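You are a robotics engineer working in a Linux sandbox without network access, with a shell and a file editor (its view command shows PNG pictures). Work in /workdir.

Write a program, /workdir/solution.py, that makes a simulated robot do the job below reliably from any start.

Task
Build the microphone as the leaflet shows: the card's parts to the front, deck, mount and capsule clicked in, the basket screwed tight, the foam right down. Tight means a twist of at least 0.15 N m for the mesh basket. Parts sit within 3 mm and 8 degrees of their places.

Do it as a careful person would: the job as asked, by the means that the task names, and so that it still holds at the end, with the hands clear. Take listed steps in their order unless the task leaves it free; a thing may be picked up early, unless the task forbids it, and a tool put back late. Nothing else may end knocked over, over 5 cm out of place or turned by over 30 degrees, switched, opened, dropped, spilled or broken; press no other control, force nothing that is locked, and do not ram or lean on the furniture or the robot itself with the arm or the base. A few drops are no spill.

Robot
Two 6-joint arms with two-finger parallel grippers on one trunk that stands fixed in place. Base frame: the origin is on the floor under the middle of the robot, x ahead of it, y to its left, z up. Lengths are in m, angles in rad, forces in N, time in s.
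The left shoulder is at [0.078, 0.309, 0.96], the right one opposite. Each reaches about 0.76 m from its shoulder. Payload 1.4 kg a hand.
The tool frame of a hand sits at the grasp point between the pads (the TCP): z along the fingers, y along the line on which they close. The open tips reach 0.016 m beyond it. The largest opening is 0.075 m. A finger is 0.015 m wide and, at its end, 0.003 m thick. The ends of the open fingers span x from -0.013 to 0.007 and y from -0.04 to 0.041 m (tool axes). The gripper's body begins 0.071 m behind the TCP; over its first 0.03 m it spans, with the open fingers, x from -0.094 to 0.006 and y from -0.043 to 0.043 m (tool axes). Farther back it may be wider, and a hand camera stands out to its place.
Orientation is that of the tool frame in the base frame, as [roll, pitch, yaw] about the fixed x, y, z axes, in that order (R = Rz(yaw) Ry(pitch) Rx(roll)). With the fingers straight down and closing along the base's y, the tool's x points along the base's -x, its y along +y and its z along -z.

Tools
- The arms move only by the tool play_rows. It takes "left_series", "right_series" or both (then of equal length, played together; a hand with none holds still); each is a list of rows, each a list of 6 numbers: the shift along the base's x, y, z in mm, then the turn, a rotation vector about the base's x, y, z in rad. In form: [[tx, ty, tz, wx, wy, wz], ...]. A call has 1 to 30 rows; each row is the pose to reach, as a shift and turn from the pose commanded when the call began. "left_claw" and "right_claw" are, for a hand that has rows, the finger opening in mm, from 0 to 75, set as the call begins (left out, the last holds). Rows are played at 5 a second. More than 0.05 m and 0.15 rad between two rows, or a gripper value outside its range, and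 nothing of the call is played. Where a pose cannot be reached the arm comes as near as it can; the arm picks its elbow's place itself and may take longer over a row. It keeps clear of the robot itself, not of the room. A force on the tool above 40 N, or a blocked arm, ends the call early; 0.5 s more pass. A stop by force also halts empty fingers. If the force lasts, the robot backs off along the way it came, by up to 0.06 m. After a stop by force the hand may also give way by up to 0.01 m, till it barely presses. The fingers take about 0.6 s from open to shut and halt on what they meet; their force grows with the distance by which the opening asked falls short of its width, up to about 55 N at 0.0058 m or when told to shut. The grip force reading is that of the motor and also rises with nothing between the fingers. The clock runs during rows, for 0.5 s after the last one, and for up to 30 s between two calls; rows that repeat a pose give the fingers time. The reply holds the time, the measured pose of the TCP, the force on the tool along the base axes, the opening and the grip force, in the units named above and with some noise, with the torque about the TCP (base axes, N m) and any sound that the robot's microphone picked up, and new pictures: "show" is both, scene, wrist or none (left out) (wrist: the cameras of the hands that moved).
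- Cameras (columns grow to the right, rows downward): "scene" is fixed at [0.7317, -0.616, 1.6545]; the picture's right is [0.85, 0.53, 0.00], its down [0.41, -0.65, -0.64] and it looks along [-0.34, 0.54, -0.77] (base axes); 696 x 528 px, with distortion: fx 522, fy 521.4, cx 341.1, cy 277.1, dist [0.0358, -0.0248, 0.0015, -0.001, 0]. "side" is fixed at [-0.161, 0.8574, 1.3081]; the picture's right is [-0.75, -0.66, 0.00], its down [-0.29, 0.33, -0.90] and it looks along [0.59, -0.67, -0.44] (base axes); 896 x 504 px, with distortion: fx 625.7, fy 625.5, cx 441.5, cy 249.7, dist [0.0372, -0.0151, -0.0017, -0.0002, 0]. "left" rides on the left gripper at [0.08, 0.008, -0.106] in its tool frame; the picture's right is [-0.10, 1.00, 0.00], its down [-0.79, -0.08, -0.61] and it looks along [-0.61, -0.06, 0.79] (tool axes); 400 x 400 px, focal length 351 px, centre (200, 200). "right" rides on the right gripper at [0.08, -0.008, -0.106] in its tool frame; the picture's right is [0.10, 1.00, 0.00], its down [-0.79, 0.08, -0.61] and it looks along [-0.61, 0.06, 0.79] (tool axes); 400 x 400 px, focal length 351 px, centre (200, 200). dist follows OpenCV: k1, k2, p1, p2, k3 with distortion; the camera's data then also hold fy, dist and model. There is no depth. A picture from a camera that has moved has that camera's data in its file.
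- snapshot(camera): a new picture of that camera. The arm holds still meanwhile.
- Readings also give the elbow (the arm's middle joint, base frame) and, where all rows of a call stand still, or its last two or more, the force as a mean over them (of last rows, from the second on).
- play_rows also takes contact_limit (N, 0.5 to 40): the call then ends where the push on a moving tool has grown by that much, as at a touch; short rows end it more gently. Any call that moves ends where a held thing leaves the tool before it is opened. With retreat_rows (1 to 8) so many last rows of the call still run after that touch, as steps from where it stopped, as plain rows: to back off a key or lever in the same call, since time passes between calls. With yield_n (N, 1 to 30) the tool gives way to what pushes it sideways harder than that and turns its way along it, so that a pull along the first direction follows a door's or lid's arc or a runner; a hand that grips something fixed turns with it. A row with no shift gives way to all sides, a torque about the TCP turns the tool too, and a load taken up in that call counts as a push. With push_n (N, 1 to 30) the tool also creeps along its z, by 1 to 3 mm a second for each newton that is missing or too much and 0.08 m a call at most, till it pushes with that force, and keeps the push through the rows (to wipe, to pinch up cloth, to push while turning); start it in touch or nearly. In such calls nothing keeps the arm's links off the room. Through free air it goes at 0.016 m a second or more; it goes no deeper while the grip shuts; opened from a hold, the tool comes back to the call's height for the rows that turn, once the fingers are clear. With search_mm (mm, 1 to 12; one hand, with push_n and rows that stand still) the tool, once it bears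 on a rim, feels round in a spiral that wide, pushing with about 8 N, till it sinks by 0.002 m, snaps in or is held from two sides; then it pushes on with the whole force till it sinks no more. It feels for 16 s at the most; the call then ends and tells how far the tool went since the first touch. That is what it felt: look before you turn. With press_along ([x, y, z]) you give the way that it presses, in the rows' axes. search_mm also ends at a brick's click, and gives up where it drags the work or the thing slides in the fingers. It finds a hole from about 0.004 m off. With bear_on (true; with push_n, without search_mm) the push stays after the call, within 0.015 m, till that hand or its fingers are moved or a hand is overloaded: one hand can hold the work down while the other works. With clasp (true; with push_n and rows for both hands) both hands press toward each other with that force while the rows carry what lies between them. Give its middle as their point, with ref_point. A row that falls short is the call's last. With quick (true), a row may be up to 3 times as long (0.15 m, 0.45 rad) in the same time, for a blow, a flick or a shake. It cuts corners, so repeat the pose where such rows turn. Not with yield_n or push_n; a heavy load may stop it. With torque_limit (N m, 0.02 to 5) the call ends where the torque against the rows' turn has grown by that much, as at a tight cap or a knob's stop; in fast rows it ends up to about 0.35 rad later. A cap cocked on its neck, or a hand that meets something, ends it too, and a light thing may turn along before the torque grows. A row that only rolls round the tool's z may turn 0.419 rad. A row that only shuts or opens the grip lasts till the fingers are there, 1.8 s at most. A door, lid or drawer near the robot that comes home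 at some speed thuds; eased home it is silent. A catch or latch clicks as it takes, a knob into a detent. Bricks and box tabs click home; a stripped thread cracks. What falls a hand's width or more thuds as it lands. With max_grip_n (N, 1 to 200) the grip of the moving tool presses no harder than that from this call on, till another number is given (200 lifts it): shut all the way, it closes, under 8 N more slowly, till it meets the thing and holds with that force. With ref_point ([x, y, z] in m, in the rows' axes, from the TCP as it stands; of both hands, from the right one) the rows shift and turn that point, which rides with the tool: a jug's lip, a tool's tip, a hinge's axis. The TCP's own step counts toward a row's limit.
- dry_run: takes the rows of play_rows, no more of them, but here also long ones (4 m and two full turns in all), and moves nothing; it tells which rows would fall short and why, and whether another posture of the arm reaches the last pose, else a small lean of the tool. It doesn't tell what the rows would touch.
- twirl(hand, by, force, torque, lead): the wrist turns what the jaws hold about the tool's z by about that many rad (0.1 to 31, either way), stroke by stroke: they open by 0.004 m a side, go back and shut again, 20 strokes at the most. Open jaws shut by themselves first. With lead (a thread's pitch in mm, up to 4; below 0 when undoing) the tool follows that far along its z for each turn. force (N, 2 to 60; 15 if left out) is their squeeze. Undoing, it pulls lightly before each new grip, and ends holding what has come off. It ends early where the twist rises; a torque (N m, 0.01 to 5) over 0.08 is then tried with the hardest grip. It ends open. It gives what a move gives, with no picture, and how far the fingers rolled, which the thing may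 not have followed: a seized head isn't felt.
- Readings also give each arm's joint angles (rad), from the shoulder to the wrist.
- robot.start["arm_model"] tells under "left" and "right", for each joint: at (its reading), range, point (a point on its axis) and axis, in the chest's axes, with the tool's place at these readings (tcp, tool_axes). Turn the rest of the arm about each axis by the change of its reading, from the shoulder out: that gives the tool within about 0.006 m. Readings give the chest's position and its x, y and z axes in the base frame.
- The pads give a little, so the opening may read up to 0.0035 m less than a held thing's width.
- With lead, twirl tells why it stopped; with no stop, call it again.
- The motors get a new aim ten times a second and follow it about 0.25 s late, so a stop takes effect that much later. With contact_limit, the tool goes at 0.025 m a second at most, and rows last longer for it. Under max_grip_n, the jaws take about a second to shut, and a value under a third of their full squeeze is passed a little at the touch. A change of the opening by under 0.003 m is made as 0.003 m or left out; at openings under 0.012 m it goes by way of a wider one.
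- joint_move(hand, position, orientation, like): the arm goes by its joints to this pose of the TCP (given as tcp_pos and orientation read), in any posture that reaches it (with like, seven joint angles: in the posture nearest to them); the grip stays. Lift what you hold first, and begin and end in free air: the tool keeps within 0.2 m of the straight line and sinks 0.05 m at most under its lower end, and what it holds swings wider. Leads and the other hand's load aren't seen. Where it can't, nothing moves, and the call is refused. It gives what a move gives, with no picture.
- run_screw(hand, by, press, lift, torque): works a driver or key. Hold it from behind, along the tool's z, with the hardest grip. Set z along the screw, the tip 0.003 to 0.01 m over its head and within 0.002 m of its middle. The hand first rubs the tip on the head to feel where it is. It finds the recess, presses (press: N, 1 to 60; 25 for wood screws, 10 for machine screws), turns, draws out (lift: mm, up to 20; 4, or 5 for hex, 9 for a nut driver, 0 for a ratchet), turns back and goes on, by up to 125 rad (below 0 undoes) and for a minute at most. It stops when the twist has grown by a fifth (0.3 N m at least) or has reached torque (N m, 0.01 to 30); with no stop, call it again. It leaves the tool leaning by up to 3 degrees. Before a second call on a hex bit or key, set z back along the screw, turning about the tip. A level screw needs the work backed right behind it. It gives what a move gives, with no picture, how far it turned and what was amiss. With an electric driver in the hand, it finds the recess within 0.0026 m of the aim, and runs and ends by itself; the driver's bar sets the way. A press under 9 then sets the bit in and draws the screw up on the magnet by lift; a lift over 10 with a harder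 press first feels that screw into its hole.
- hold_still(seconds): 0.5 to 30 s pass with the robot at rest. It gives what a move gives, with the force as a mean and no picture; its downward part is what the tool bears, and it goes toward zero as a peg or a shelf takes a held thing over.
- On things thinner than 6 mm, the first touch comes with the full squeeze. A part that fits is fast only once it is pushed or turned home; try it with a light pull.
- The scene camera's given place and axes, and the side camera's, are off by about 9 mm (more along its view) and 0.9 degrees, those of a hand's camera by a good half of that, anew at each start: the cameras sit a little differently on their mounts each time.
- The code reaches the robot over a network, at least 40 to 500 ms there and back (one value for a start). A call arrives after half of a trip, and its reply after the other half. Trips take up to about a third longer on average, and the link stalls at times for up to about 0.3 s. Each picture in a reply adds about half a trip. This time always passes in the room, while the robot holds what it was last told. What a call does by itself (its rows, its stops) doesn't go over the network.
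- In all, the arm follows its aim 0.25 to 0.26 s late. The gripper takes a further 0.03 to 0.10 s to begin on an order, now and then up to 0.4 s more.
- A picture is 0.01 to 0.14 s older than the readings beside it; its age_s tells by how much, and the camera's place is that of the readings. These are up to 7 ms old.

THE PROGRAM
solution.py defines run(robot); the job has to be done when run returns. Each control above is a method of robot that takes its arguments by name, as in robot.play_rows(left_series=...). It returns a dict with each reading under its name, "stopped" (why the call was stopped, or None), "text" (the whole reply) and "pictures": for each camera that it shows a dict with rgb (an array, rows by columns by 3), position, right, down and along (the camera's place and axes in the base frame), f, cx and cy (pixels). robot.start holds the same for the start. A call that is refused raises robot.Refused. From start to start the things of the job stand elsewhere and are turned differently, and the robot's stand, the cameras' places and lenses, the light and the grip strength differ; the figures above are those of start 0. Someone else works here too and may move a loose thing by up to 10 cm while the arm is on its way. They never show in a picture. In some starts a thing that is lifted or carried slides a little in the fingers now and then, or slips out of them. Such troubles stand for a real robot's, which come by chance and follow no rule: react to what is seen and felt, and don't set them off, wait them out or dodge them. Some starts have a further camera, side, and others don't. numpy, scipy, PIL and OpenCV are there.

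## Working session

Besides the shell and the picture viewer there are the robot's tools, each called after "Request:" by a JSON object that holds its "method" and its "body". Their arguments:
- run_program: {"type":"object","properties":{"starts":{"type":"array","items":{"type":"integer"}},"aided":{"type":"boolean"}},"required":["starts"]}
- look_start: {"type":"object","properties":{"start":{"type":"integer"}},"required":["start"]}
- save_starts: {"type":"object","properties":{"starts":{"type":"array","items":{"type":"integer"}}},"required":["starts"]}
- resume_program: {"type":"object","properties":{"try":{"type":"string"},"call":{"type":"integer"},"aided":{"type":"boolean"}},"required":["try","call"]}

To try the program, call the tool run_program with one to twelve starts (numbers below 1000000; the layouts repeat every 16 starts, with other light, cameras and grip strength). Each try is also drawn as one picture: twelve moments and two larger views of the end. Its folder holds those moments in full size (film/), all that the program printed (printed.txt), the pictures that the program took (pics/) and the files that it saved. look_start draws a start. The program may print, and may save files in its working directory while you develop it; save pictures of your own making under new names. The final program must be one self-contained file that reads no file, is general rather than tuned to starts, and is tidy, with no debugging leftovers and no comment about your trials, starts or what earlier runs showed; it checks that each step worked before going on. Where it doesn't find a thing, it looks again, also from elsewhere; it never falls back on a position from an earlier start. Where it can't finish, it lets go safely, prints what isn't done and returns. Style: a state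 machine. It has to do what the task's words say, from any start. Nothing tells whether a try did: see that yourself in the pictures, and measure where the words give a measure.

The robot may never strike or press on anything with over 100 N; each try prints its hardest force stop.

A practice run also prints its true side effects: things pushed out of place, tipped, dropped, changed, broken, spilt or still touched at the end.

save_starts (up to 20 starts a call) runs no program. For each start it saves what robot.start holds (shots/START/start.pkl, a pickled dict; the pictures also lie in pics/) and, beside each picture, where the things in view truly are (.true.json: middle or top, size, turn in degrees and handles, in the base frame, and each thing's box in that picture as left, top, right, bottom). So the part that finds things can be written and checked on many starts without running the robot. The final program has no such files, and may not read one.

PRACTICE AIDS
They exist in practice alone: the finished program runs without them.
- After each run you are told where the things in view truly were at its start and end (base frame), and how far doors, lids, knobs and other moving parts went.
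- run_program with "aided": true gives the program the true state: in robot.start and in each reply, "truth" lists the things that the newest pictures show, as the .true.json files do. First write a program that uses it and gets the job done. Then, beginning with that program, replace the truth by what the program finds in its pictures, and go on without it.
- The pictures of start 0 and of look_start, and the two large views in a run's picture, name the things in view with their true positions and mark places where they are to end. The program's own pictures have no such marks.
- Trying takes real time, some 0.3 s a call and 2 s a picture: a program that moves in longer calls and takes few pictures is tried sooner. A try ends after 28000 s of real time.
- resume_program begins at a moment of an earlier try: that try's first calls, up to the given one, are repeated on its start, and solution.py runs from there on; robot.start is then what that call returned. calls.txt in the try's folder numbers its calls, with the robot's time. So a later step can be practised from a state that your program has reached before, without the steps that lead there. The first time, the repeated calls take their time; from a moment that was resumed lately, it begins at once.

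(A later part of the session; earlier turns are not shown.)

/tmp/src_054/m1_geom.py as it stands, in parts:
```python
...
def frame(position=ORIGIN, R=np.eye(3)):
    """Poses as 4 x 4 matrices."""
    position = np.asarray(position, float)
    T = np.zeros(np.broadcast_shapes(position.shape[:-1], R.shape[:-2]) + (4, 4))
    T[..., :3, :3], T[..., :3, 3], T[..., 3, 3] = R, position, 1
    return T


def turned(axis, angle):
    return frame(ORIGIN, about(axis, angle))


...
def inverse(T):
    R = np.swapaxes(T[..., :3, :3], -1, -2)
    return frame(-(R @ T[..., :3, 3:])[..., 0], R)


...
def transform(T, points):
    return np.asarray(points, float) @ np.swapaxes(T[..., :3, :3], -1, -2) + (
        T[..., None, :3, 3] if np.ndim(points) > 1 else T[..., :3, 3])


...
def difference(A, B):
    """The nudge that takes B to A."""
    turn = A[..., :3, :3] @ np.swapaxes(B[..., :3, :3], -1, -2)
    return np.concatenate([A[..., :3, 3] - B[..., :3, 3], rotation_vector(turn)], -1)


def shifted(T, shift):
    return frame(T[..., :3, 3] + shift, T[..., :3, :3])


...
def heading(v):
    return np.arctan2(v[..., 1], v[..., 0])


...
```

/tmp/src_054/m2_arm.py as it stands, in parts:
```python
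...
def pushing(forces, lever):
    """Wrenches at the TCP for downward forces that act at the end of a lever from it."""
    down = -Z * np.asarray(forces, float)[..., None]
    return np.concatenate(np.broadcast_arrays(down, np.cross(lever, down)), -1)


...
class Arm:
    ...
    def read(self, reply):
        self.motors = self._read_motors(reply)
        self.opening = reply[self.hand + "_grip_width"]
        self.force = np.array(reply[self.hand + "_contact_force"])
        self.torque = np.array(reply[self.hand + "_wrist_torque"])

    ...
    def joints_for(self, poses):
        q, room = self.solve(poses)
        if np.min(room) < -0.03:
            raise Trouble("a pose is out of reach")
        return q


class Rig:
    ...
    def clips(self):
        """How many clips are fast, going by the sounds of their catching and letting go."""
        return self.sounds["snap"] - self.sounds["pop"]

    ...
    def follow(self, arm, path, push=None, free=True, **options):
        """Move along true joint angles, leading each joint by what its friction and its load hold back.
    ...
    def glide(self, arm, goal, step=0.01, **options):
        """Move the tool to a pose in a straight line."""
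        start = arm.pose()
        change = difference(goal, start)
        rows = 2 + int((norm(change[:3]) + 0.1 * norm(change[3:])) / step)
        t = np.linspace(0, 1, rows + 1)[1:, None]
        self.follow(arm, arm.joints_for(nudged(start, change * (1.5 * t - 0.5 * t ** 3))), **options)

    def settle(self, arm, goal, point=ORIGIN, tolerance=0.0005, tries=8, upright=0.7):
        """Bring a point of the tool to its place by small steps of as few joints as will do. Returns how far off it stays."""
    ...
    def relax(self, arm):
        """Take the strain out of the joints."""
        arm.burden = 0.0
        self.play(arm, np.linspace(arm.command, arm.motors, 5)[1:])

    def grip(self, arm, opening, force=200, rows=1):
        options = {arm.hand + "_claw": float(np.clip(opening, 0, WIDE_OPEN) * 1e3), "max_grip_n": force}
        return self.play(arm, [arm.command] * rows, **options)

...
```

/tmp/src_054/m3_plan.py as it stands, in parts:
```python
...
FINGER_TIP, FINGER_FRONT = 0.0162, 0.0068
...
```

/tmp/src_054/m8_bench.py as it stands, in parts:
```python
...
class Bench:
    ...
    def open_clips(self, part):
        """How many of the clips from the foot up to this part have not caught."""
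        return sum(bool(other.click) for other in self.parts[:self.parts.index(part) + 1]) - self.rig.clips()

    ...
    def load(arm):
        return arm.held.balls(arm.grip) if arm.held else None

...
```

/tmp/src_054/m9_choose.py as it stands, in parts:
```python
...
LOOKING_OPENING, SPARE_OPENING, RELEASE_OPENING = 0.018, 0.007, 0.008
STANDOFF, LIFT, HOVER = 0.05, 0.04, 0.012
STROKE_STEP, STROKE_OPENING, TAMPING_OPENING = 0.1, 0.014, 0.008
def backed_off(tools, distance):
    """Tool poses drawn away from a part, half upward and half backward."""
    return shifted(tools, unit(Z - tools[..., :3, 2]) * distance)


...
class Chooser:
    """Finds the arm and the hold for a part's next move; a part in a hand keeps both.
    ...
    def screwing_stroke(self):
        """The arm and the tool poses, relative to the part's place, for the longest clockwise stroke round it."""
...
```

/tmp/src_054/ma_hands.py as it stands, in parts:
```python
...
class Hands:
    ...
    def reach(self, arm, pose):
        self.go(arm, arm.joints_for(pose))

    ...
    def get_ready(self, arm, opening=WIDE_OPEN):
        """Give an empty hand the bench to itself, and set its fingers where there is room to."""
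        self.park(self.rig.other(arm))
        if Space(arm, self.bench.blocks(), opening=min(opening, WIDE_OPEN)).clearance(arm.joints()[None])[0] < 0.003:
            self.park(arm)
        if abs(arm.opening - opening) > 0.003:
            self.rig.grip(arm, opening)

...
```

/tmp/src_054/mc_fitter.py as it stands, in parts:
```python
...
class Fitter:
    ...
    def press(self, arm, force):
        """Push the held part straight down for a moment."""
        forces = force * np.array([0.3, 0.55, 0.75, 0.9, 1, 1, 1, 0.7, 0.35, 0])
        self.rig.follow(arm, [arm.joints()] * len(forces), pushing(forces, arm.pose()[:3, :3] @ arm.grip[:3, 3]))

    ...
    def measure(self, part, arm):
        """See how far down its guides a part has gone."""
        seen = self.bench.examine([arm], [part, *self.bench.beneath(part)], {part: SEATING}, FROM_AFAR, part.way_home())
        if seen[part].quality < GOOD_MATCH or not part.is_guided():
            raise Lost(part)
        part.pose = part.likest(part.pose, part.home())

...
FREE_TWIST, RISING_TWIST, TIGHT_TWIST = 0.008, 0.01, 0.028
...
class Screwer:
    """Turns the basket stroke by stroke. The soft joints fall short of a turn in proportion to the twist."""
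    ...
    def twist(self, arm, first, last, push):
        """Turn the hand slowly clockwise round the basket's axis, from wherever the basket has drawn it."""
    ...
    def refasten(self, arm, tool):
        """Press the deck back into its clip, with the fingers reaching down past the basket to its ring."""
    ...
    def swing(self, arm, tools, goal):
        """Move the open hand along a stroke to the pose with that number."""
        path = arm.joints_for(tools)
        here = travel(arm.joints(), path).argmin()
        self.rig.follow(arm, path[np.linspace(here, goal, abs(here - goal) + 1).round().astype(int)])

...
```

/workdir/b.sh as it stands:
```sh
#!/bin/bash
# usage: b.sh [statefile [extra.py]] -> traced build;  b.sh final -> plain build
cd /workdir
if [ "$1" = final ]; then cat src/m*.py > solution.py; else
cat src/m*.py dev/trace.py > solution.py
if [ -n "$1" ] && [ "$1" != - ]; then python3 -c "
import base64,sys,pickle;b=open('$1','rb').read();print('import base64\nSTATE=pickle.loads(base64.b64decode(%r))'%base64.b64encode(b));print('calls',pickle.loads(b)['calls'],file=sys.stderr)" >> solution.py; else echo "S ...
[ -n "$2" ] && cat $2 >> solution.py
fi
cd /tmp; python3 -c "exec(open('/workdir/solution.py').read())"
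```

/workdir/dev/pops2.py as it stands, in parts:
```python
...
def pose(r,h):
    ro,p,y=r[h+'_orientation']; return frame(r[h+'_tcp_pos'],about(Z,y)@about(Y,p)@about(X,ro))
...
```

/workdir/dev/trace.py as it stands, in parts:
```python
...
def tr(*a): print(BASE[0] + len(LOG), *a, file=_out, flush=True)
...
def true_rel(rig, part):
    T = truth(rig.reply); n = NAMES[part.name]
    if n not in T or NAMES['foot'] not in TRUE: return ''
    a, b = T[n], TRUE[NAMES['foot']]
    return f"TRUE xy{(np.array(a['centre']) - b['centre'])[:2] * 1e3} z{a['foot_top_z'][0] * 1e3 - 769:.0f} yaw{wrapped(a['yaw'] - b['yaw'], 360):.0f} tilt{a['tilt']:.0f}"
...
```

Request:
{"method": "resume_program", "body": {"try": "051_start83", "call": 531, "aided": true}}

```text
start 83: the program ran to its end; ended at 2171 s after 297 calls; force stops 0; side effects: mic deck on the floor; mic basket on the floor; mic foot is still touched; mic card is still touched; mic tube is still touched; mic card does not stay where it was left; picture: runs/055_start83/film.png
truly, at the start (base frame, m): microphone foot middle [0.376, -0.025, 0.833], turned 149.0 degrees; circuit card middle [0.348, 0.095, 0.802], turned -89.0 degrees; body tube middle [0.491, -0.006, 0.809], turned 98.0 degrees; foam hood middle [0.383, -0.31, 0.801], turned -147.0 degrees; capsule deck middle [0.437, 0.187, 0.78], turned -89.0 degrees; capsule mount middle [0.337, 0.198, 0.774], turned 3.0 degrees; microphone capsule middle [0.33, -0.177, 0.774], turned 137.0 degrees; mesh basket middle [0.451, -0.168, 0.804], turned -89.0 degrees; microphone kit board middle [0.402, -0.034, 0.779], turned -89.0 degrees; cassette deck rewind button middle [0.595, 0.085, 0.826], slid to -0.0 (shut 0.0, open 0.002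); cassette deck power switch middle [0.609, 0.16, 0.835], turned to 0.0 degrees (shut 0.0, open 50.0); cassette deck play button middle [0.595, 0.045, 0.826], slid to -0.0 (shut 0.0, open 0.002); cassette deck input knob middle [0.61, -0.145, 0.831], turned to 162.0 degrees (shut 0.0, open 270.0); cassette deck dub button middle [0.595, -0.075, 0.826], slid to -0.0 (shut 0.0, open 0.002); cassette deck forward button middle [0.595, 0.005, 0.826], slid to -0.0 (shut 0.0, open 0.002); disc writer write button middle [0.58, -0.287, 0.802], slid to -0.0 (shut 0.0, open 0.002)
truly, at the end (base frame, m): microphone foot middle [0.363, -0.025, 0.853], turned -57.0 degrees; circuit card middle [0.356, -0.027, 0.876], turned -57.0 degrees; body tube middle [0.358, -0.022, 0.881], turned 136.0 degrees; foam hood middle [0.383, -0.31, 0.801], turned -147.0 degrees; capsule deck middle [0.346, 0.299, 0.023], turned -176.0 degrees; capsule mount middle [0.345, 0.312, 0.023], turned 4.0 degrees; microphone capsule middle [0.343, 0.34, 0.023], turned 4.0 degrees; mesh basket middle [0.343, 0.34, 0.023], turned -176.0 degrees; microphone kit board middle [0.402, -0.034, 0.779], turned -89.0 degrees; cassette deck stop button middle [0.595, -0.035, 0.826], slid to -0.0 (shut 0.0, open 0.002); cassette deck forward button middle [0.595, 0.005, 0.826], slid to -0.0 (shut 0.0, open 0.002); cassette deck dub button middle [0.595, -0.075, 0.826], slid to -0.0 (shut 0.0, open 0.002); cassette deck play button middle [0.595, 0.045, 0.826], slid to -0.0 (shut 0.0, open 0.002); cassette deck rewind button middle [0.595, 0.085, 0.826], slid to -0.0 (shut 0.0, open 0.002); microphone leaflet middle [0.429, 0.55, 0.893], turned -89.0 degrees; cassette deck input knob middle [0.61, -0.145, 0.831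], turned to 162.0 degrees (shut 0.0, open 270.0)
truly, parts that move: cassette deck rewind button slides from 0 (shut) to 2 (open) mm: -0 at the start, -0 to -0 on the way, -0 at the end; cassette deck power switch turns from 0 (shut) to 50 (open) degrees: 0 at the start, 0 to 0 on the way, 0 at the end; cassette deck play button slides from 0 (shut) to 2 (open) mm: -0 at the start, -0 to -0 on the way, -0 at the end; cassette deck input knob turns from 0 (shut) to 270 (open) degrees: 162 at the start, 162 to 162 on the way, 162 at the end; cassette deck dub button slides from 0 (shut) to 2 (open) mm: -0 at the start, -0 to -0 on the way, -0 at the end; cassette deck forward button slides from 0 (shut) to 2 (open) mm: -0 at the start, -0 to -0 on the way, -0 at the end; disc writer write button slides from 0 (shut) to 2 (open) mm: -0 at the start, -0 to -0 on the way, -0 at the end; cassette deck stop button slides from 0 (shut) to 2 (open) mm: -0 at the start, -0 to -0 on the way, -0 at the end
```

```bash
cd /workdir; cut -c1-200 runs/055_start83/trace.txt | grep -v "^$" | tail -50
```

```text
798 MOVED microphone foot [2. 2. 2.]
798 MOVED circuit card [3. 2. 2.]
798 MOVED body tube [3. 2. 2.]
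798 MOVED capsule deck [3. 4. 2.]
798 MOVED capsule mount [4. 4. 2.]
798 MOVED microphone capsule [5. 5. 2.]
799 MOVED microphone foot [10. 10.  9.]
799 MOVED circuit card [14. 14.  9.]
799 MOVED body tube [13. 14.  8.]
799 MOVED capsule deck [21. 20.  7.]
799 MOVED capsule mount [22. 22.  6.]
799 MOVED microphone capsule [25. 26.  6.]
799 EXP push 16 fx level 14 held -1 -0 0 1 1 2 9 45 F [-6.2 -7.5  7.4] T [-2.1  3.1  0.2]
800 MOVED body tube [2. 1. 1.]
800 MOVED capsule deck [1. 2. 0.]
800 MOVED capsule mount [2. 2. 1.]
800 MOVED microphone capsule [3. 2. 0.]
801 MOVED microphone foot [-12. -13. -11.]
801 MOVED circuit card [-17. -17. -12.]
801 MOVED body tube [-17. -18. -11.]
801 MOVED capsule deck [-24. -26.  -9.]
801 MOVED capsule mount [-27. -28.  -9.]
801 MOVED microphone capsule [-32. -33.  -8.]
804   ex T basket 97/86/106 0/0/0 0/0/0 0/0/0 0/0/0 0/0/0 0/0/0 d[ 0.9 -1.4  1.8  0.4 -0.3  0.5] off[ 0.7 -0.   3.7][-1.8 -3.3  0.1] TRUE xy[0. 0.] z140 yaw-3 tilt0
813 HEARD pop
813 MOVED body tube [-2. -1.  1.]
813 MOVED capsule deck [-7. -3.  3.]
813 MOVED capsule mount [-9. -4.  3.]
813 MOVED microphone capsule [-11.  -8.   2.]
813 EXP push 16 fx_ level 12 POP 1 2 3 4 4 6 21 F [ 4.5  5.5 14.7] T [ 1.  -1.9  0.6]
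814 MOVED body tube [4. 1. 0.]
814 MOVED capsule deck [-14. -13.  12.]
814 MOVED capsule mount [-21. -21.   0.]
814 MOVED microphone capsule [-38. -37. -22.]
815 HEARD thud, thud, thud
815 MOVED body tube [-2.  0. -1.]
815 MOVED capsule deck [ -12.  283. -900.]
815 MOVED capsule mount [  -7.  297. -890.]
815 MOVED microphone capsule [   4.  328. -871.]
816 MOVED capsule deck [12. 39.  6.]
816 MOVED capsule mount [15. 48. -6.]
816 MOVED microphone capsule [ 22.  65. -30.]
820     press 24 h0.0
822     press 28 h0.0
824     press 32 h0.0
826 MOVED body tube [-3. -1.  3.]
827 MOVED microphone foot [ -3. -15.  20.]
827 MOVED circuit card [ -4. -16.  20.]
827 MOVED body tube [ -4. -13.  21.]
828 STUCK TRUE xy[-17. 324.] z-772 yaw-119 tilt91
```

```bash
cd /workdir && grep -E "EXP|HEARD|press|stroke" runs/055_start83/trace.txt | cut -c1-170; ls -la --time-style=full-iso runs/055_start83 | head -8; ls runs/055_start83/pics | wc -l
```

```text
555     stroke 2.4 False 7 4 5 9 2 6 5 5 6 5 3 5 deck-1
572     stroke 4.8 False 6 5 8 8 7 4 6 6 7 4 3 7 deck0
589     stroke 7.2 False 7 7 8 8 5 6 3 3 3 7 5 2 deck0
604 EXP push 4 pull level 24 held -0 1 1 2 2 3 3 4 5 F [  2.8   2.5 -16.8] T [ 0.5 -1.   0. ]
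622 EXP push 4 mx level 0.8 held 0 2 4 4 7 8 9 9 11 F [-0.5 -2.1  2.1] T [-1.9 -2.5  0.3]
636 EXP push 4 mx_ level 0.8 held 0 0 3 3 4 5 6 7 8 F [0.1 1.1 4.1] T [2.  3.4 0.4]
651 EXP push 4 my level 0.8 held 1 1 3 3 4 5 6 10 11 F [-0.3 -1.4  2.3] T [ 1.1 -1.2 -0.1]
666 EXP push 4 my_ level 0.8 held -1 -1 -1 0 0 0 1 2 2 F [-2.1 -2.5  1.5] T [-0.7  1.7 -0.3]
675 EXP push 4 fx level 10 held -0 0 1 1 2 13 F [-8.1 -6.8  4.9] T [-2.4  2.1 -0.3]
689 EXP push 4 fx_ level 12 held -0 1 2 3 4 7 16 F [6.8 7.4 8.1] T [ 1.8 -1.2  0.4]
705 EXP push 4 fy level 12.0 held 0 2 3 3 4 5 5 6 7 F [ 5.2 -7.   2.5] T [-3.5 -4.2 -0.6]
724 EXP push 4 fy_ level 12.0 held -0 1 2 3 3 4 5 5 6 F [-8.1  4.5  2.4] T [4.3 4.6 0.7]
743 EXP push 16 mx level 0.8 held 4 5 6 8 8 8 10 11 13 F [ 0.  -0.9 13.6] T [-2.1 -1.3 -0.1]
759 EXP push 16 mx_ level 0.8 held -4 -2 -1 -0 1 2 2 4 9 F [-1.3  0.4 13.2] T [ 1.7  3.3 -0.1]
773 EXP push 16 my level 0.8 held 7 8 9 10 11 13 15 16 16 F [-0.6 -1.8 13.2] T [ 1.2 -0.4  0.2]
788 EXP push 16 my_ level 0.8 held -6 -6 -6 -6 -5 -5 -4 -4 -3 F [-0.5  1.3 14.9] T [-1.8  2.5  0. ]
799 EXP push 16 fx level 14 held -1 -0 0 1 1 2 9 45 F [-6.2 -7.5  7.4] T [-2.1  3.1  0.2]
813 HEARD pop
813 EXP push 16 fx_ level 12 POP 1 2 3 4 4 6 21 F [ 4.5  5.5 14.7] T [ 1.  -1.9  0.6]
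815 HEARD thud, thud, thud
820     press 24 h0.0
822     press 28 h0.0
824     press 32 h0.0
total 1868
drwxr-xr-x   4 agent agent    4096 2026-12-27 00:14:19.176744400 +0000 .
drwxr-xr-x 128 agent agent    4096 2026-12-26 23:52:38.024802833 +0000 ..
-rw-r--r--   1 agent agent   18633 1970-01-01 00:00:00.000000000 +0000 calls.txt
-rw-r--r--   1 agent agent   40258 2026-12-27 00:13:36.792746303 +0000 ex.pkl
drwxr-xr-x   2 agent agent    4096 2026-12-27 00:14:19.128744402 +0000 film
-rw-r--r--   1 agent agent 1602314 1970-01-01 00:00:00.000000000 +0000 film.png
drwxr-xr-x   2 agent agent    4096 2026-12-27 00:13:36.759983846 +0000 pics
18
```

```bash
cd /workdir && python3 - <<'E'
import pickle,numpy as np,re
d=pickle.load(open('runs/051_start83/log.pkl','rb'));L=d['log']
r=L[691]['reply'];print(r['text'][:1500]);print([x for x in r['truth'] if 'deck' in x['name'] or 'basket' in x['name']][:3])
for run,a,b in (('051_start83',684,697),('052_start95',527,536),('051_start82',652,662)):
    d=pickle.load(open(f'runs/{run}/log.pkl','rb'));L=d['log']
    for n in range(a,b):
        r=L[n-1]['reply'];T={x['name']:x for x in r['truth']}
        print(n,r.get('heard') or '',[(k[-6:],T[k]['centre'],T[k]['yaw'],T[k]['tilt']) for k in ('capsule deck','mesh basket','body tube') if k in T])
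E
```

```text
clock: 1977.1
left_tcp_pos: [0.2393, 0.377, 0.9983]
left_orientation: [-3.089, 0.063, 3.134]
left_contact_force: [-0.1, -0.7, 0.3]
left_wrist_torque: [0.01, -0.02, -0.01]
left_grip_width: 0.0745
left_gripper_force: 0.0
left_joint angles: [-0.382, -0.171, 0.0, 1.901, 1.374, 1.499, -0.389]
left_elbow: [0.0368, 0.291, 1.22]
right_tcp_pos: [0.353, 0.0044, 0.9593]
right_orientation: [-3.045, 0.368, -1.628]
right_contact_force: [-2.6, -2.4, 8.0]
right_wrist_torque: [0.02, 0.2, 0.03]
right_grip_width: 0.0441
right_gripper_force: 23.3
right_joint angles: [0.805, 0.393, 0.0, 1.438, 0.965, 1.41, -0.661]
right_elbow: [0.144, -0.2129, 1.204]
right joints allow a turn about the tool's z of: [2.793, -1.396]
chest position: [-0.0, -0.0001, 0.9599]
chest axes: [[1.0, 0.0, 0.0001], [0.0, 1.0, 0.0], [-0.0001, 0.0, 1.0]]
heard: pop
[{'name': 'capsule deck', 'centre': [0.363, -0.007, 0.902], 'size': [0.046, 0.046, 0.022], 'yaw': -92.0, 'tilt': 0, 'foot_top_z': [0.891, 0.913]}, {'name': 'mesh basket', 'centre': [0.362, -0.007, 0.942], 'size': [0.046, 0.046, 0.07], 'yaw': -16.0, 'tilt': 1, 'foot_top_z': [0.907, 0.978]}, {'name': 'cassette deck forward button', 'centre': [0.595, 0.005, 0.826], 'handles': [[0.595, 0.005, 0.83]], 'moves': 'slides', 'axis': [0.0, 0.0, -1.0], 'now': -0.0, 'shut_open': [0.0, 0.002]}]
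684  [('e deck', [0.363, -0.007, 0.902], -92.0, 0), ('basket', [0.363, -0.007, 0.942], 4.0, 0), ('y tube', [0.363, -0.007, 0.857], 124.0, 0)]
685  [('e deck', [0.363, -0.007, 0.902], -92.0, 0), ('basket', [0.363, -0.007, 0.942], 2.0, 0), ('y tube', [0.363, -0.007, 0.857], 124.0, 0)]
686  [('e deck', [0.363, -0.007, 0.902], -92.0, 0), ('basket', [0.363, -0.007, 0.942], -1.0, 0), ('y tube', [0.363, -0.007, 0.857], 124.0, 0)]
687  [('e deck', [0.363, -0.007, 0.902], -92.0, 0), ('basket', [0.363, -0.007, 0.942], -3.0, 0), ('y tube', [0.363, -0.007, 0.857], 124.0, 0)]
688  [('e deck', [0.363, -0.007, 0.902], -92.0, 0), ('basket', [0.363, -0.007, 0.942], -6.0, 0), ('y tube', [0.363, -0.007, 0.857], 124.0, 0)]
689  [('e deck', [0.363, -0.007, 0.902], -92.0, 0), ('basket', [0.363, -0.007, 0.942], -8.0, 0), ('y tube', [0.363, -0.007, 0.857], 124.0, 0)]
690  [('e deck', [0.363, -0.007, 0.902], -92.0, 0), ('basket', [0.363, -0.007, 0.942], -11.0, 0), ('y tube', [0.363, -0.007, 0.857], 124.0, 0)]
691  [('e deck', [0.363, -0.007, 0.902], -92.0, 0), ('basket', [0.363, -0.007, 0.942], -14.0, 0), ('y tube', [0.363, -0.007, 0.857], 124.0, 0)]
692 pop [('e deck', [0.363, -0.007, 0.902], -92.0, 0), ('basket', [0.362, -0.007, 0.942], -16.0, 1), ('y tube', [0.363, -0.007, 0.857], 124.0, 0)]
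693  [('e deck', [0.363, -0.006, 0.902], -92.0, 1), ('basket', [0.362, -0.006, 0.942], -15.0, 1), ('y tube', [0.363, -0.007, 0.857], 124.0, 1)]
694  [('e deck', [0.363, -0.006, 0.902], -92.0, 1), ('basket', [0.362, -0.006, 0.942], -15.0, 1), ('y tube', [0.363, -0.007, 0.857], 124.0, 0)]
695 snap [('e deck', [0.363, -0.006, 0.902], -92.0, 0), ('basket', [0.363, -0.006, 0.942], -15.0, 0), ('y tube', [0.363, -0.007, 0.857], 124.0, 0)]
696  [('e deck', [0.363, -0.006, 0.902], -92.0, 0), ('basket', [0.363, -0.006, 0.942], -15.0, 0), ('y tube', [0.363, -0.007, 0.857], 124.0, 0)]
527  [('e deck', [0.425, 0.03, 0.902], -95.0, 0), ('basket', [0.425, 0.03, 0.942], -82.0, 0), ('y tube', [0.424, 0.03, 0.857], 135.0, 0)]
528  [('e deck', [0.425, 0.03, 0.902], -95.0, 0), ('basket', [0.425, 0.03, 0.942], -82.0, 0), ('y tube', [0.424, 0.03, 0.857], 135.0, 0)]
529  [('e deck', [0.425, 0.03, 0.902], -95.0, 0), ('basket', [0.425, 0.03, 0.942], -82.0, 0), ('y tube', [0.424, 0.03, 0.857], 135.0, 0)]
530  [('e deck', [0.425, 0.03, 0.902], -95.0, 0), ('basket', [0.425, 0.03, 0.942], -82.0, 0), ('y tube', [0.424, 0.03, 0.857], 135.0, 0)]
531 pop [('e deck', [0.424, 0.03, 0.902], -95.0, 0), ('basket', [0.424, 0.03, 0.942], -84.0, 0), ('y tube', [0.424, 0.03, 0.857], 135.0, 0)]
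532  [('e deck', [0.425, 0.03, 0.902], -95.0, 0), ('basket', [0.425, 0.03, 0.942], -82.0, 0), ('y tube', [0.424, 0.03, 0.857], 135.0, 0)]
533  [('e deck', [0.425, 0.03, 0.902], -95.0, 0), ('basket', [0.425, 0.03, 0.942], -82.0, 0), ('y tube', [0.424, 0.03, 0.857], 135.0, 0)]
534 snap [('e deck', [0.425, 0.03, 0.902], -95.0, 0), ('basket', [0.425, 0.03, 0.942], -82.0, 0), ('y tube', [0.424, 0.03, 0.857], 135.0, 0)]
535  [('e deck', [0.425, 0.03, 0.902], -95.0, 0), ('basket', [0.425, 0.03, 0.942], -82.0, 0), ('y tube', [0.424, 0.03, 0.857], 135.0, 0)]
652  [('e deck', [0.413, -0.002, 0.902], -94.0, 0), ('basket', [0.413, -0.002, 0.942], -116.0, 0), ('y tube', [0.413, -0.001, 0.857], 63.0, 180)]
653  [('e deck', [0.413, -0.002, 0.902], -94.0, 0), ('basket', [0.413, -0.002, 0.942], -116.0, 0), ('y tube', [0.413, -0.001, 0.857], 64.0, 180)]
654  [('e deck', [0.413, -0.002, 0.902], -94.0, 0), ('basket', [0.413, -0.002, 0.942], -116.0, 0), ('y tube', [0.413, -0.001, 0.857], 63.0, 180)]
655  [('e deck', [0.413, -0.002, 0.902], -94.0, 0), ('basket', [0.413, -0.002, 0.942], -116.0, 0), ('y tube', [0.413, -0.001, 0.857], 63.0, 180)]
656  [('e deck', [0.413, -0.002, 0.902], -94.0, 0), ('basket', [0.413, -0.002, 0.942], -119.0, 0), ('y tube', [0.413, -0.001, 0.857], 63.0, 180)]
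657 pop [('e deck', [0.412, -0.002, 0.902], -96.0, 0), ('basket', [0.412, -0.002, 0.942], -122.0, 0), ('y tube', [0.413, -0.001, 0.857], 63.0, 180)]
658  [('e deck', [0.413, -0.002, 0.902], -94.0, 0), ('basket', [0.413, -0.001, 0.942], -120.0, 0), ('y tube', [0.413, -0.001, 0.857], 64.0, 180)]
659  [('e deck', [0.413, -0.002, 0.902], -94.0, 0), ('basket', [0.413, -0.001, 0.942], -120.0, 0), ('y tube', [0.413, -0.001, 0.857], 64.0, 180)]
660 snap [('e deck', [0.413, -0.002, 0.902], -94.0, 0), ('basket', [0.413, -0.002, 0.942], -120.0, 0), ('y tube', [0.413, -0.001, 0.857], 64.0, 180)]
661  [('e deck', [0.413, -0.002, 0.902], -94.0, 0), ('basket', [0.413, -0.002, 0.942], -120.0, 0), ('y tube', [0.413, -0.001, 0.857], 64.0, 180)]
```

```bash
cd /workdir; cat > dev/x_pop2.py <<'E'

DRAW[0] = False
def _exp(self):
    basket, rig = self.basket, self.rig
    arm, holds = Chooser(self.bench, basket).screwing_stroke(); middle = len(holds) // 2
    self.hands.get_ready(arm, self.width + LOOKING_OPENING)
    self.hands.reach(arm, backed_off(shifted(holds[middle], basket.pose[:3, 3]), STANDOFF))
    self.fitter.measure(basket, arm)
    tools = shifted(holds, basket.pose[:3, 3]); rig.glide(arm, tools[middle]); axis = basket.pose[:3, 3]
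    def stroke(squeeze, push, step, n, anchored=False, limit=0.036):
        start = 0 if step > 0 else len(tools) - 1
        self.swing(arm, tools, start); rig.settle(arm, tools[start], tolerance=0.0007, tries=2)
        c, behind, out, res = rig.clips(), 0.0, [], '-'
        rig.grip(arm, 0, squeeze); T0 = arm.pose(); total = 0.0
        for i in range(n):
            before = arm.pose()
            if anchored:
                ts = frame(axis) @ turned(Z, -(step * (i + np.array([0.34, 0.67, 1])))) @ frame(-axis) @ T0
                rig.follow(arm, arm.joints_for(ts), pushing(push, axis - ts[:, :3, 3]))
            else: self.twist(arm, behind, behind + step, push)
            went = difference(before, arm.pose())[5]
            if rig.clips() < c:
                self.twist(arm, 0, step / 2 - went - FREE_TWIST, push); res = 'POP'; break
            self.turned += went; behind += step - went; out.append(f'{behind * 1e3:.0f}')
            if behind > limit: res = 'tight'; break
        dz = (arm.pose() - T0)[2, 3]
        rig.relax(arm); rig.grip(arm, self.width + STROKE_OPENING, rows=3)
        tr('EXP', squeeze, push, step, 'anch' * anchored, f'turned {self.turned:.2f} dz{dz * 1e3:.0f}', res, len(out), ' '.join(out[-14:]), true_rel(rig, basket)[4:], true_rel(rig, basket.base)[-12:])
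        if self.bench.open_clips(basket) > 0:
            self.swing(arm, tools, middle)
            try: self.refasten(arm, tools[middle])
            except Trouble: tr('STUCK'); raise Stop
        return res
    stroke(14, 8, .2, 12)
    for _ in range(3): stroke(25, 12, .04, 25)
    while self.turned < 17.5: stroke(14, 8, .2, min(12, 1 + int((17.6 - self.turned) / .2)))
    for cfg in ((14, 8, .04, False), (25, 12, .04, True), (25, 12, .1, False), (18, 6, .1, True)):
        for _ in range(4):
            if stroke(*cfg[:3], int(1.9 / cfg[2]), cfg[3]) == 'tight': break
        stroke(25, 12, -.2, 7, limit=9)
    raise Stop
Screwer.tighten = _exp
E
./b.sh runs/051_start83/c*_tighten.state dev/x_pop2.py
```

```text
calls 531
```

Request:
{"method": "resume_program", "body": {"try": "051_start83", "call": 531, "aided": true}}

```text
start 83: the program ran to its end; ended at 2149 s after 241 calls; force stops 0; side effects: none; picture: runs/056_start83/film.png
truly, at the start (base frame, m): microphone foot middle [0.376, -0.025, 0.833], turned 149.0 degrees; circuit card middle [0.348, 0.095, 0.802], turned -89.0 degrees; body tube middle [0.491, -0.006, 0.809], turned 98.0 degrees; foam hood middle [0.383, -0.31, 0.801], turned -147.0 degrees; capsule deck middle [0.437, 0.187, 0.78], turned -89.0 degrees; capsule mount middle [0.337, 0.198, 0.774], turned 3.0 degrees; microphone capsule middle [0.33, -0.177, 0.774], turned 137.0 degrees; mesh basket middle [0.451, -0.168, 0.804], turned -89.0 degrees; microphone kit board middle [0.402, -0.034, 0.779], turned -89.0 degrees; cassette deck rewind button middle [0.595, 0.085, 0.826], slid to -0.0 (shut 0.0, open 0.002); cassette deck power switch middle [0.609, 0.16, 0.835], turned to 0.0 degrees (shut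 0.0, open 50.0); cassette deck play button middle [0.595, 0.045, 0.826], slid to -0.0 (shut 0.0, open 0.002); cassette deck input knob middle [0.61, -0.145, 0.831], turned to 162.0 degrees (shut 0.0, open 270.0); cassette deck dub button middle [0.595, -0.075, 0.826], slid to -0.0 (shut 0.0, open 0.002); cassette deck forward button middle [0.595, 0.005, 0.826], slid to -0.0 (shut 0.0, open 0.002); disc writer write button middle [0.58, -0.287, 0.802], slid to -0.0 (shut 0.0, open 0.002)
truly, at the end (base frame, m): microphone foot middle [0.362, -0.006, 0.833], turned -93.0 degrees; body tube middle [0.362, -0.006, 0.857], turned 123.0 degrees; foam hood middle [0.382, -0.31, 0.801], turned -147.0 degrees; capsule deck middle [0.363, -0.006, 0.903], turned -93.0 degrees; mesh basket middle [0.363, -0.006, 0.943], turned -58.0 degrees; microphone kit board middle [0.402, -0.033, 0.779], turned -89.0 degrees; cassette deck forward button middle [0.595, 0.005, 0.826], slid to -0.0 (shut 0.0, open 0.002); cassette deck stop button middle [0.595, -0.035, 0.826], slid to -0.0 (shut 0.0, open 0.002); cassette deck play button middle [0.595, 0.045, 0.826], slid to -0.0 (shut 0.0, open 0.002); cassette deck dub button middle [0.595, -0.075, 0.826], slid to -0.0 (shut 0.0, open 0.002); cassette deck rewind button middle [0.595, 0.085, 0.826], slid to -0.0 (shut 0.0, open 0.002); microphone leaflet middle [0.429, 0.55, 0.893], turned -89.0 degrees; cassette deck input knob middle [0.61, -0.145, 0.831], turned to 162.0 degrees (shut 0.0, open 270.0); cassette deck power switch middle [0.609, 0.16, 0.835], turned to 0.0 degrees (shut 0.0, open 50.0); battery drawer middle [0.482, -0.025, 0.638], slid to 0.0 (shut 0.0, open 0.336); cassette deck middle [0.665, 0.005, 0.794], turned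 -90.0 degrees
truly, parts that move: cassette deck rewind button slides from 0 (shut) to 2 (open) mm: -0 at the start, -0 to -0 on the way, -0 at the end; cassette deck power switch turns from 0 (shut) to 50 (open) degrees: 0 at the start, 0 to 0 on the way, 0 at the end; cassette deck play button slides from 0 (shut) to 2 (open) mm: -0 at the start, -0 to -0 on the way, -0 at the end; cassette deck input knob turns from 0 (shut) to 270 (open) degrees: 162 at the start, 162 to 162 on the way, 162 at the end; cassette deck dub button slides from 0 (shut) to 2 (open) mm: -0 at the start, -0 to -0 on the way, -0 at the end; cassette deck forward button slides from 0 (shut) to 2 (open) mm: -0 at the start, -0 to -0 on the way, -0 at the end; disc writer write button slides from 0 (shut) to 2 (open) mm: -0 at the start, -0 to -0 on the way, -0 at the end; cassette deck stop button slides from 0 (shut) to 2 (open) mm: -0 at the start, -0 to -0 on the way, -0 at the end
```

```bash
cd /workdir; grep -E "EXP|HEARD|press|stroke|STUCK" runs/056_start83/trace.txt | cut -c1-170
```

```text
554 EXP 14 8 0.2  turned 2.40 dz-4 - 12 5 5 7 8 5 5 10 6 4 4 7 -0  xy[0. 0.] z141 yaw-100 tilt0  yaw-1 tilt0
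565 HEARD pop
568 HEARD snap
568 EXP 25 12 0.04  turned 2.60 dz-4 POP 5 4 5 3 0 4  xy[0. 0.] z141 yaw-111 tilt0 2 yaw0 tilt0
578 HEARD pop
581 HEARD snap
581 EXP 25 12 0.04  turned 2.80 dz-4 POP 5 1 -1 4 2 1  xy[0. 0.] z141 yaw-123 tilt0 2 yaw0 tilt0
598 HEARD pop
601 HEARD snap
601 EXP 25 12 0.04  turned 3.27 dz-5 POP 12 4 1 3 3 3 4 1 -1 2 -1 1 1  xy[-1.  0.] z141 yaw-152 tilt0 2 yaw0 tilt0
619 EXP 14 8 0.2  turned 5.67 dz-3 - 12 3 5 2 8 7 6 4 2 5 7 3 4  xy[-1.  0.] z140 yaw72 tilt0 2 yaw0 tilt0
636 EXP 14 8 0.2  turned 8.06 dz-3 - 12 5 7 5 7 8 2 6 7 6 5 4 7  xy[-1.  0.] z140 yaw-67 tilt0 2 yaw0 tilt0
653 EXP 14 8 0.2  turned 10.46 dz-3 - 12 7 6 5 5 6 2 9 5 2 6 1 7  xy[-1.  0.] z140 yaw156 tilt0 2 yaw0 tilt0
670 EXP 14 8 0.2  turned 12.85 dz-3 - 12 7 11 5 3 3 4 6 2 4 4 3 5  xy[-1.  0.] z139 yaw23 tilt0 2 yaw0 tilt0
687 EXP 14 8 0.2  turned 15.25 dz-2 - 12 7 8 4 5 5 4 5 6 6 5 6 7  xy[-1.  0.] z139 yaw-115 tilt0 2 yaw0 tilt0
704 EXP 14 8 0.2  turned 17.64 dz-4 - 12 7 8 7 6 5 3 9 4 3 6 6 2  xy[-1.  0.] z139 yaw112 tilt0 2 yaw0 tilt0
754 HEARD pop
757 EXP 14 8 0.04  turned 19.46 dz-18 POP 46 29 31 18 24 26 9 2 5 -6 10 15 19 21 26  xy[-1.  0.] z138 yaw36 tilt0 2 yaw0 tilt0
764     press 24 h0.0
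766     press 28 h0.0
768     press 32 h0.0
772 STUCK
```

```bash
cd /workdir; python3 - <<'E'
s=open('dev/x_pop2.py').read()
s=s[:s.index("    stroke(14, 8, .2, 12)")].replace("anchored=False, limit=0.036):","anchored=False, limit=0.036, lift=False):").replace("res = 'POP'; break","res = 'POP'\n                if lift: rig.relax(arm); rig.glide(arm, shifted(arm.pose(), Z * 0.004), 0.002, free=False)\n                break").replace("        if self.bench.open_clips(basket) > 0:\n            self.swing","        if self.bench.open_clips(basket) > 0 and not lift:\n            self.swing")
s+='''    stroke(14, 8, .2, 12)
    for cfg in ((25, 0, .04), (14, 12, .04), (25, 5, .04), (45, 0, .04)):
        n = 0
        for _ in range(2):
            t = self.turned; stroke(*cfg, 24 - n); n += int((self.turned - t) / .04) + 1
            if n > 18: break
    stroke(25, 12, .2, 12); stroke(25, 12, .04, 20, True)
    deck = basket.base; tool = tools[middle]; todo = [(0.03, 55), (0.016, 55), (0.012, 55), (0.009, 55), (0.006, 55)]
    for h, squeeze in todo:
        for _ in range(3):
            if self.bench.open_clips(basket) <= 0: stroke(25, 12, .04, 25, lift=True)
        if self.bench.open_clips(basket) <= 0: break
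        self.swing(arm, tools, middle)
        low = shifted(tool, Z * (deck.pose[2, 3] + h - transform(tool, [0, 0, FINGER_TIP])[2]))
        rig.glide(arm, low, 0.005); rig.settle(arm, low, Z * 0.01, 0.0007, 4)
        arm.grip = inverse(arm.pose()) @ deck.pose; out = []
        tip = lambda: f'{(transform(arm.pose(), [0, 0, FINGER_TIP])[2] - deck.pose[2, 3]) * 1e3:.1f}'
        rig.grip(arm, 0, squeeze); out.append(tip())
        for force in (24, 32):
            if self.bench.open_clips(basket) > 0:
                forces = force * np.array([0.3, 0.55, 0.75, 0.9, 1, 1, 1, 0.7, 0.35, 0]); self.fitter.press(arm, force); out.append(f'{force}:{tip()} w{arm.opening * 1e3:.1f}')
        tr('EXP refasten', h, 'open clips', self.bench.open_clips(basket), out, true_rel(rig, deck))
        rig.relax(arm); rig.grip(arm, self.width + STROKE_OPENING, rows=3); rig.glide(arm, tool, 0.005)
    raise Stop
Screwer.tighten = _exp
'''
open('dev/x_pop3.py','w').write(s)
E
./b.sh runs/051_start83/c*_tighten.state dev/x_pop3.py
```

```text
calls 531
```

Request:
{"method": "resume_program", "body": {"try": "051_start83", "call": 531, "aided": true}}

```text
start 83: the program ran to its end; ended at 1853 s after 124 calls; force stops 0; side effects: none; picture: runs/057_start83/film.png
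truly, at the start (base frame, m): microphone foot middle [0.376, -0.025, 0.833], turned 149.0 degrees; circuit card middle [0.348, 0.095, 0.802], turned -89.0 degrees; body tube middle [0.491, -0.006, 0.809], turned 98.0 degrees; foam hood middle [0.383, -0.31, 0.801], turned -147.0 degrees; capsule deck middle [0.437, 0.187, 0.78], turned -89.0 degrees; capsule mount middle [0.337, 0.198, 0.774], turned 3.0 degrees; microphone capsule middle [0.33, -0.177, 0.774], turned 137.0 degrees; mesh basket middle [0.451, -0.168, 0.804], turned -89.0 degrees; microphone kit board middle [0.402, -0.034, 0.779], turned -89.0 degrees; cassette deck rewind button middle [0.595, 0.085, 0.826], slid to -0.0 (shut 0.0, open 0.002); cassette deck power switch middle [0.609, 0.16, 0.835], turned to 0.0 degrees (shut 0.0, open 50.0); cassette deck play button middle [0.595, 0.045, 0.826], slid to -0.0 (shut 0.0, open 0.002); cassette deck input knob middle [0.61, -0.145, 0.831], turned to 162.0 degrees (shut 0.0, open 270.0); cassette deck dub button middle [0.595, -0.075, 0.826], slid to -0.0 (shut 0.0, open 0.002); cassette deck forward button middle [0.595, 0.005, 0.826], slid to -0.0 (shut 0.0, open 0.002); disc writer write button middle [0.58, -0.287, 0.802], slid to -0.0 (shut 0.0, open 0.002)
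truly, at the end (base frame, m): microphone foot middle [0.363, -0.007, 0.833], turned -91.0 degrees; body tube middle [0.363, -0.008, 0.857], turned 125.0 degrees; foam hood middle [0.382, -0.31, 0.801], turned -147.0 degrees; capsule deck middle [0.363, -0.007, 0.903], turned -90.0 degrees; mesh basket middle [0.363, -0.007, 0.946], turned 79.0 degrees; microphone kit board middle [0.402, -0.034, 0.779], turned -89.0 degrees; cassette deck forward button middle [0.595, 0.005, 0.826], slid to -0.0 (shut 0.0, open 0.002); cassette deck stop button middle [0.595, -0.035, 0.826], slid to -0.0 (shut 0.0, open 0.002); cassette deck play button middle [0.595, 0.045, 0.826], slid to -0.0 (shut 0.0, open 0.002); cassette deck dub button middle [0.595, -0.075, 0.826], slid to -0.0 (shut 0.0, open 0.002); cassette deck rewind button middle [0.595, 0.085, 0.826], slid to -0.0 (shut 0.0, open 0.002); microphone leaflet middle [0.429, 0.55, 0.893], turned -89.0 degrees; cassette deck input knob middle [0.61, -0.145, 0.831], turned to 162.0 degrees (shut 0.0, open 270.0); cassette deck power switch middle [0.609, 0.16, 0.835], turned to 0.0 degrees (shut 0.0, open 50.0); battery drawer middle [0.482, -0.025, 0.638], slid to 0.0 (shut 0.0, open 0.336); cassette deck middle [0.665, 0.005, 0.794], turned -90.0 degrees
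truly, parts that move: cassette deck rewind button slides from 0 (shut) to 2 (open) mm: -0 at the start, -0 to -0 on the way, -0 at the end; cassette deck power switch turns from 0 (shut) to 50 (open) degrees: 0 at the start, 0 to 0 on the way, 0 at the end; cassette deck play button slides from 0 (shut) to 2 (open) mm: -0 at the start, -0 to -0 on the way, -0 at the end; cassette deck input knob turns from 0 (shut) to 270 (open) degrees: 162 at the start, 162 to 162 on the way, 162 at the end; cassette deck dub button slides from 0 (shut) to 2 (open) mm: -0 at the start, -0 to -0 on the way, -0 at the end; cassette deck forward button slides from 0 (shut) to 2 (open) mm: -0 at the start, -0 to -0 on the way, -0 at the end; disc writer write button slides from 0 (shut) to 2 (open) mm: -0 at the start, -0 to -0 on the way, -0 at the end; cassette deck stop button slides from 0 (shut) to 2 (open) mm: -0 at the start, -0 to -0 on the way, -0 at the end
```

```bash
cd /workdir; grep -E "EXP|HEARD|press|stroke|STUCK|MOVED" runs/057_start83/trace.txt | cut -c1-170
```

```text
554 EXP 14 8 0.2  turned 2.39 dz-4 - 12 11 4 10 12 10 4 8 7 11 8 4 7  xy[0. 0.] z141 yaw-98 tilt0  yaw-1 tilt0
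564 HEARD pop
567 HEARD snap
567 EXP 25 0 0.04  turned 2.63 dz-0 POP 6 3 1 5 3 7 7  xy[1. 0.] z141 yaw-111 tilt0 2 yaw1 tilt0
576 HEARD pop
579 HEARD snap
579 EXP 25 0 0.04  turned 2.78 dz0 POP 4 7 5 1 7  xy[1. 0.] z141 yaw-121 tilt0 2 yaw2 tilt0
606 EXP 14 12 0.04  turned 3.62 dz-39 tight 22 2 2 4 5 3 1 3 -3 3 7 12 21 29 37  xy[0. 0.] z141 yaw-159 tilt0 2 yaw2 tilt0
619 HEARD pop
622 HEARD snap
622 EXP 25 5 0.04  turned 3.94 dz-2 POP 8 5 3 8 4 -0 6 0 1  xy[0. 0.] z141 yaw-179 tilt0 2 yaw2 tilt0
631 HEARD pop
634 EXP 25 5 0.04  turned 4.10 dz-2 POP 4 5 6 6 4  xy[0. 0.] z140 yaw172 tilt0 2 yaw2 tilt0
646 MOVED capsule deck [0. 0. 2.]
647     press 24 h0.0
649     press 28 h0.0
651     press 32 h0.0
655 STUCK
```

```bash
cd /workdir; grep -n "def hold_poses" -A12 src/m6*.py; grep -n "^BASKET" -A4 src/m4*.py; grep -n "^DECK" -A4 src/m4*.py; grep -n "^FINGER" -A3 src/m*.py | head -20; cat > dev/x_pop4.py <<'E'

def _exp(self):
    basket, rig = self.basket, self.rig; deck = basket.base
    arm, holds = Chooser(self.bench, basket).screwing_stroke(); middle = len(holds) // 2
    self.hands.get_ready(arm, self.width + LOOKING_OPENING)
    self.hands.reach(arm, backed_off(shifted(holds[middle], basket.pose[:3, 3]), STANDOFF))
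    self.fitter.measure(basket, arm)
    tools0 = shifted(holds, basket.pose[:3, 3]); rig.glide(arm, tools0[middle]); axis = basket.pose[:3, 3]
    def refasten(heights):
        tool = tools0[middle]
        for h in heights:
            if self.bench.open_clips(basket) <= 0: return
            low = shifted(tool, Z * (deck.pose[2, 3] + h - transform(tool, [0, 0, FINGER_TIP])[2]))
            rig.glide(arm, low, 0.005); rig.settle(arm, low, Z * 0.01, 0.0007, 4)
            arm.grip = inverse(arm.pose()) @ deck.pose; out = []
            tip = lambda: f'{(transform(arm.pose(), [0, 0, FINGER_TIP])[2] - deck.pose[2, 3]) * 1e3:.1f} {true_rel(rig, deck)[-15:]}'
            out.append(tip()); rig.grip(arm, 0, 55); out.append(tip())
            for force in (26, 32):
                if self.bench.open_clips(basket) > 0:
                    self.fitter.press(arm, force); out.append(f'{force}:{tip()} w{arm.opening * 1e3:.1f}')
            rig.relax(arm); rig.grip(arm, self.width + STROKE_OPENING, rows=3)
            tr('EXP refasten', h, 'open', self.bench.open_clips(basket), out, true_rel(rig, deck))
        rig.glide(arm, tool, 0.005)
        if self.bench.open_clips(basket) > 0: tr('STUCK'); raise Stop
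    def stroke(squeeze, push, step, n, anchored=False, up=0.0, limit=0.036, lift=False):
        tools = shifted(tools0, Z * up)
        self.swing(arm, tools, 0); rig.settle(arm, tools[0], tolerance=0.0007, tries=2)
        c, behind, out, res = rig.clips(), 0.0, [], '-'
        rig.grip(arm, 0, squeeze); T0 = arm.pose()
        for i in range(n):
            before = arm.pose()
            if anchored:
                ts = frame(axis) @ turned(Z, -(step * (i + np.array([0.34, 0.67, 1])))) @ frame(-axis) @ T0
                rig.follow(arm, arm.joints_for(ts), pushing(push, axis - ts[:, :3, 3]))
            else: self.twist(arm, behind, behind + step, push)
            went = difference(before, arm.pose())[5]
            if rig.clips() < c:
                self.twist(arm, 0, step / 2 - went - FREE_TWIST, push); res = 'POP'
                if lift: rig.relax(arm); rig.glide(arm, shifted(arm.pose(), Z * 0.004), 0.002, free=False)
                break
            self.turned += went; behind += step - went; out.append(f'{behind * 1e3:.0f}')
        D = arm.pose() @ inverse(T0); d = difference(arm.pose(), frame(axis) @ turned(Z, heading(D[:2, 0])) @ frame(-axis) @ T0)
        rig.relax(arm); rig.grip(arm, self.width + STROKE_OPENING, rows=3)
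        tr('EXP', squeeze, push, step, 'anch' * anchored, up, f'turned {self.turned:.2f} drift{d[:5] * 1e3}', res, len(out), ' '.join(out[-14:]), true_rel(rig, basket)[4:], true_rel(rig, deck)[-12:])
        if self.bench.open_clips(basket) > 0:
            self.swing(arm, tools, middle); refasten((0.03, 0.015, 0.012, 0.0095, 0.007))
        return res
    stroke(14, 8, .2, 12)
    stroke(25, 8, .04, 22, True); stroke(25, 8, .04, 22, True)
    stroke(25, 8, .04, 22, False, 0.03); stroke(25, 8, .04, 22, True, 0.03)
    stroke(19, 5, .04, 22)
    for _ in range(2): stroke(25, 8, .04, 22, lift=True)
    raise Stop
Screwer.tighten = _exp
E
./b.sh runs/051_start83/c*_tighten.state dev/x_pop4.py
```

```text
18:def hold_poses(azimuth, tilt, along, height):
19-    """Tool poses with the middle of the fingertips at a height, and so far beyond the part's axis."""
20-    axes = tool_axes(azimuth, tilt)
21-    tips = np.stack(np.broadcast_arrays(along * np.cos(azimuth), along * np.sin(azimuth), height), -1)
22-    return frame(tips - axes[..., 2] * FINGER_TIP, axes)
23-
24-
25-def hold_rows(width, azimuth, tilt, along, height, penalty):
26-    return [(pose, width / 1e3, penalty) for pose in hold_poses(azimuth, tilt, along, height)]
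27-
28-
29-def from_above(width, azimuths, floor, overlap, penalty=0.0):
30-    """Holds whose fingers come down to a floor and cover so much of the part above it; lengths in mm."""
146:BASKET = Shape(drum("steel", 22.9, 0, 14), lathed("mesh", [(22.5, 14), (22.5, 60), (20.5, 65), (17, 68), (6, 69.8)]),
147-               drum("any", 20, -0.05, 1))
148-FOAM = Shape(lathed("red", [(28.8, 0), (28.8, 50), (26.2, 58.2), (17.4, 63.2)]))
139:DECK = Shape(drum("black", 19.4, 0, 6), drum("steel", 22.8, 6, 15.2), drum("brass", 19.6, 15.2, 21.6),
140-             drum("black", 11.4, 20.6, 21.63), cuboid("hole", 8.4, 5.9, (20.6, 21.66)))
141-MOUNT = Shape(Solid("orange", np.array([(a * (8 - cut), b * (5.5 - cut), z) for a in (-1, 1) for b in (-1, 1)
142-                                        for cut, z in ((1.2, 0), (0, 2), (0, 29))]) / 1e3),
143-              cuboid("slot", 4.3, 1.7, (28, 29.05)))
src/m1_geom.py:129:FINGERS_DOWN = np.diag([-1., 1, -1])
src/m1_geom.py-130-JOINT_LOW = np.array([-2.3, -1.4, 0.42, -1.47, -1.35, -1.99])
src/m1_geom.py-131-JOINT_HIGH = np.array([2.3, 1.95, 2.92, 1.47, 1.35, 1.99])
src/m1_geom.py-132-
--
src/m3_plan.py:6:FINGER_TIP, FINGER_FRONT = 0.0162, 0.0068
src/m3_plan.py-7-LINK_RADII = np.repeat([0.05, 0.046, 0.042, 0.043], [5, 5, 2, 1])
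src/m3_plan.py:8:FINGER_LEVELS = np.array([16.2, 12, 7.5, 2.5, -3, -9, -16, -24, -33, -42, -50, -66]) / 1e3
src/m3_plan.py-9-
src/m3_plan.py-10-
src/m3_plan.py-11-class Block:
--
src/m4_shapes.py:119:FINGERS = {side: finger_shape(side) for side in (-1, 1)}
src/m4_shapes.py-120-MAT_HALF = np.array([0.094, 0.274])
src/m4_shapes.py-121-MAT_GRID = np.array([0.047, 0.04893])
src/m4_shapes.py-122-BOARD = Shape(cuboid("mat", 93.6, 273.9, (-1, 0), 0.006), cuboid("wood", 100, 280, (-9, -0.05), 0.3))
calls 531
```

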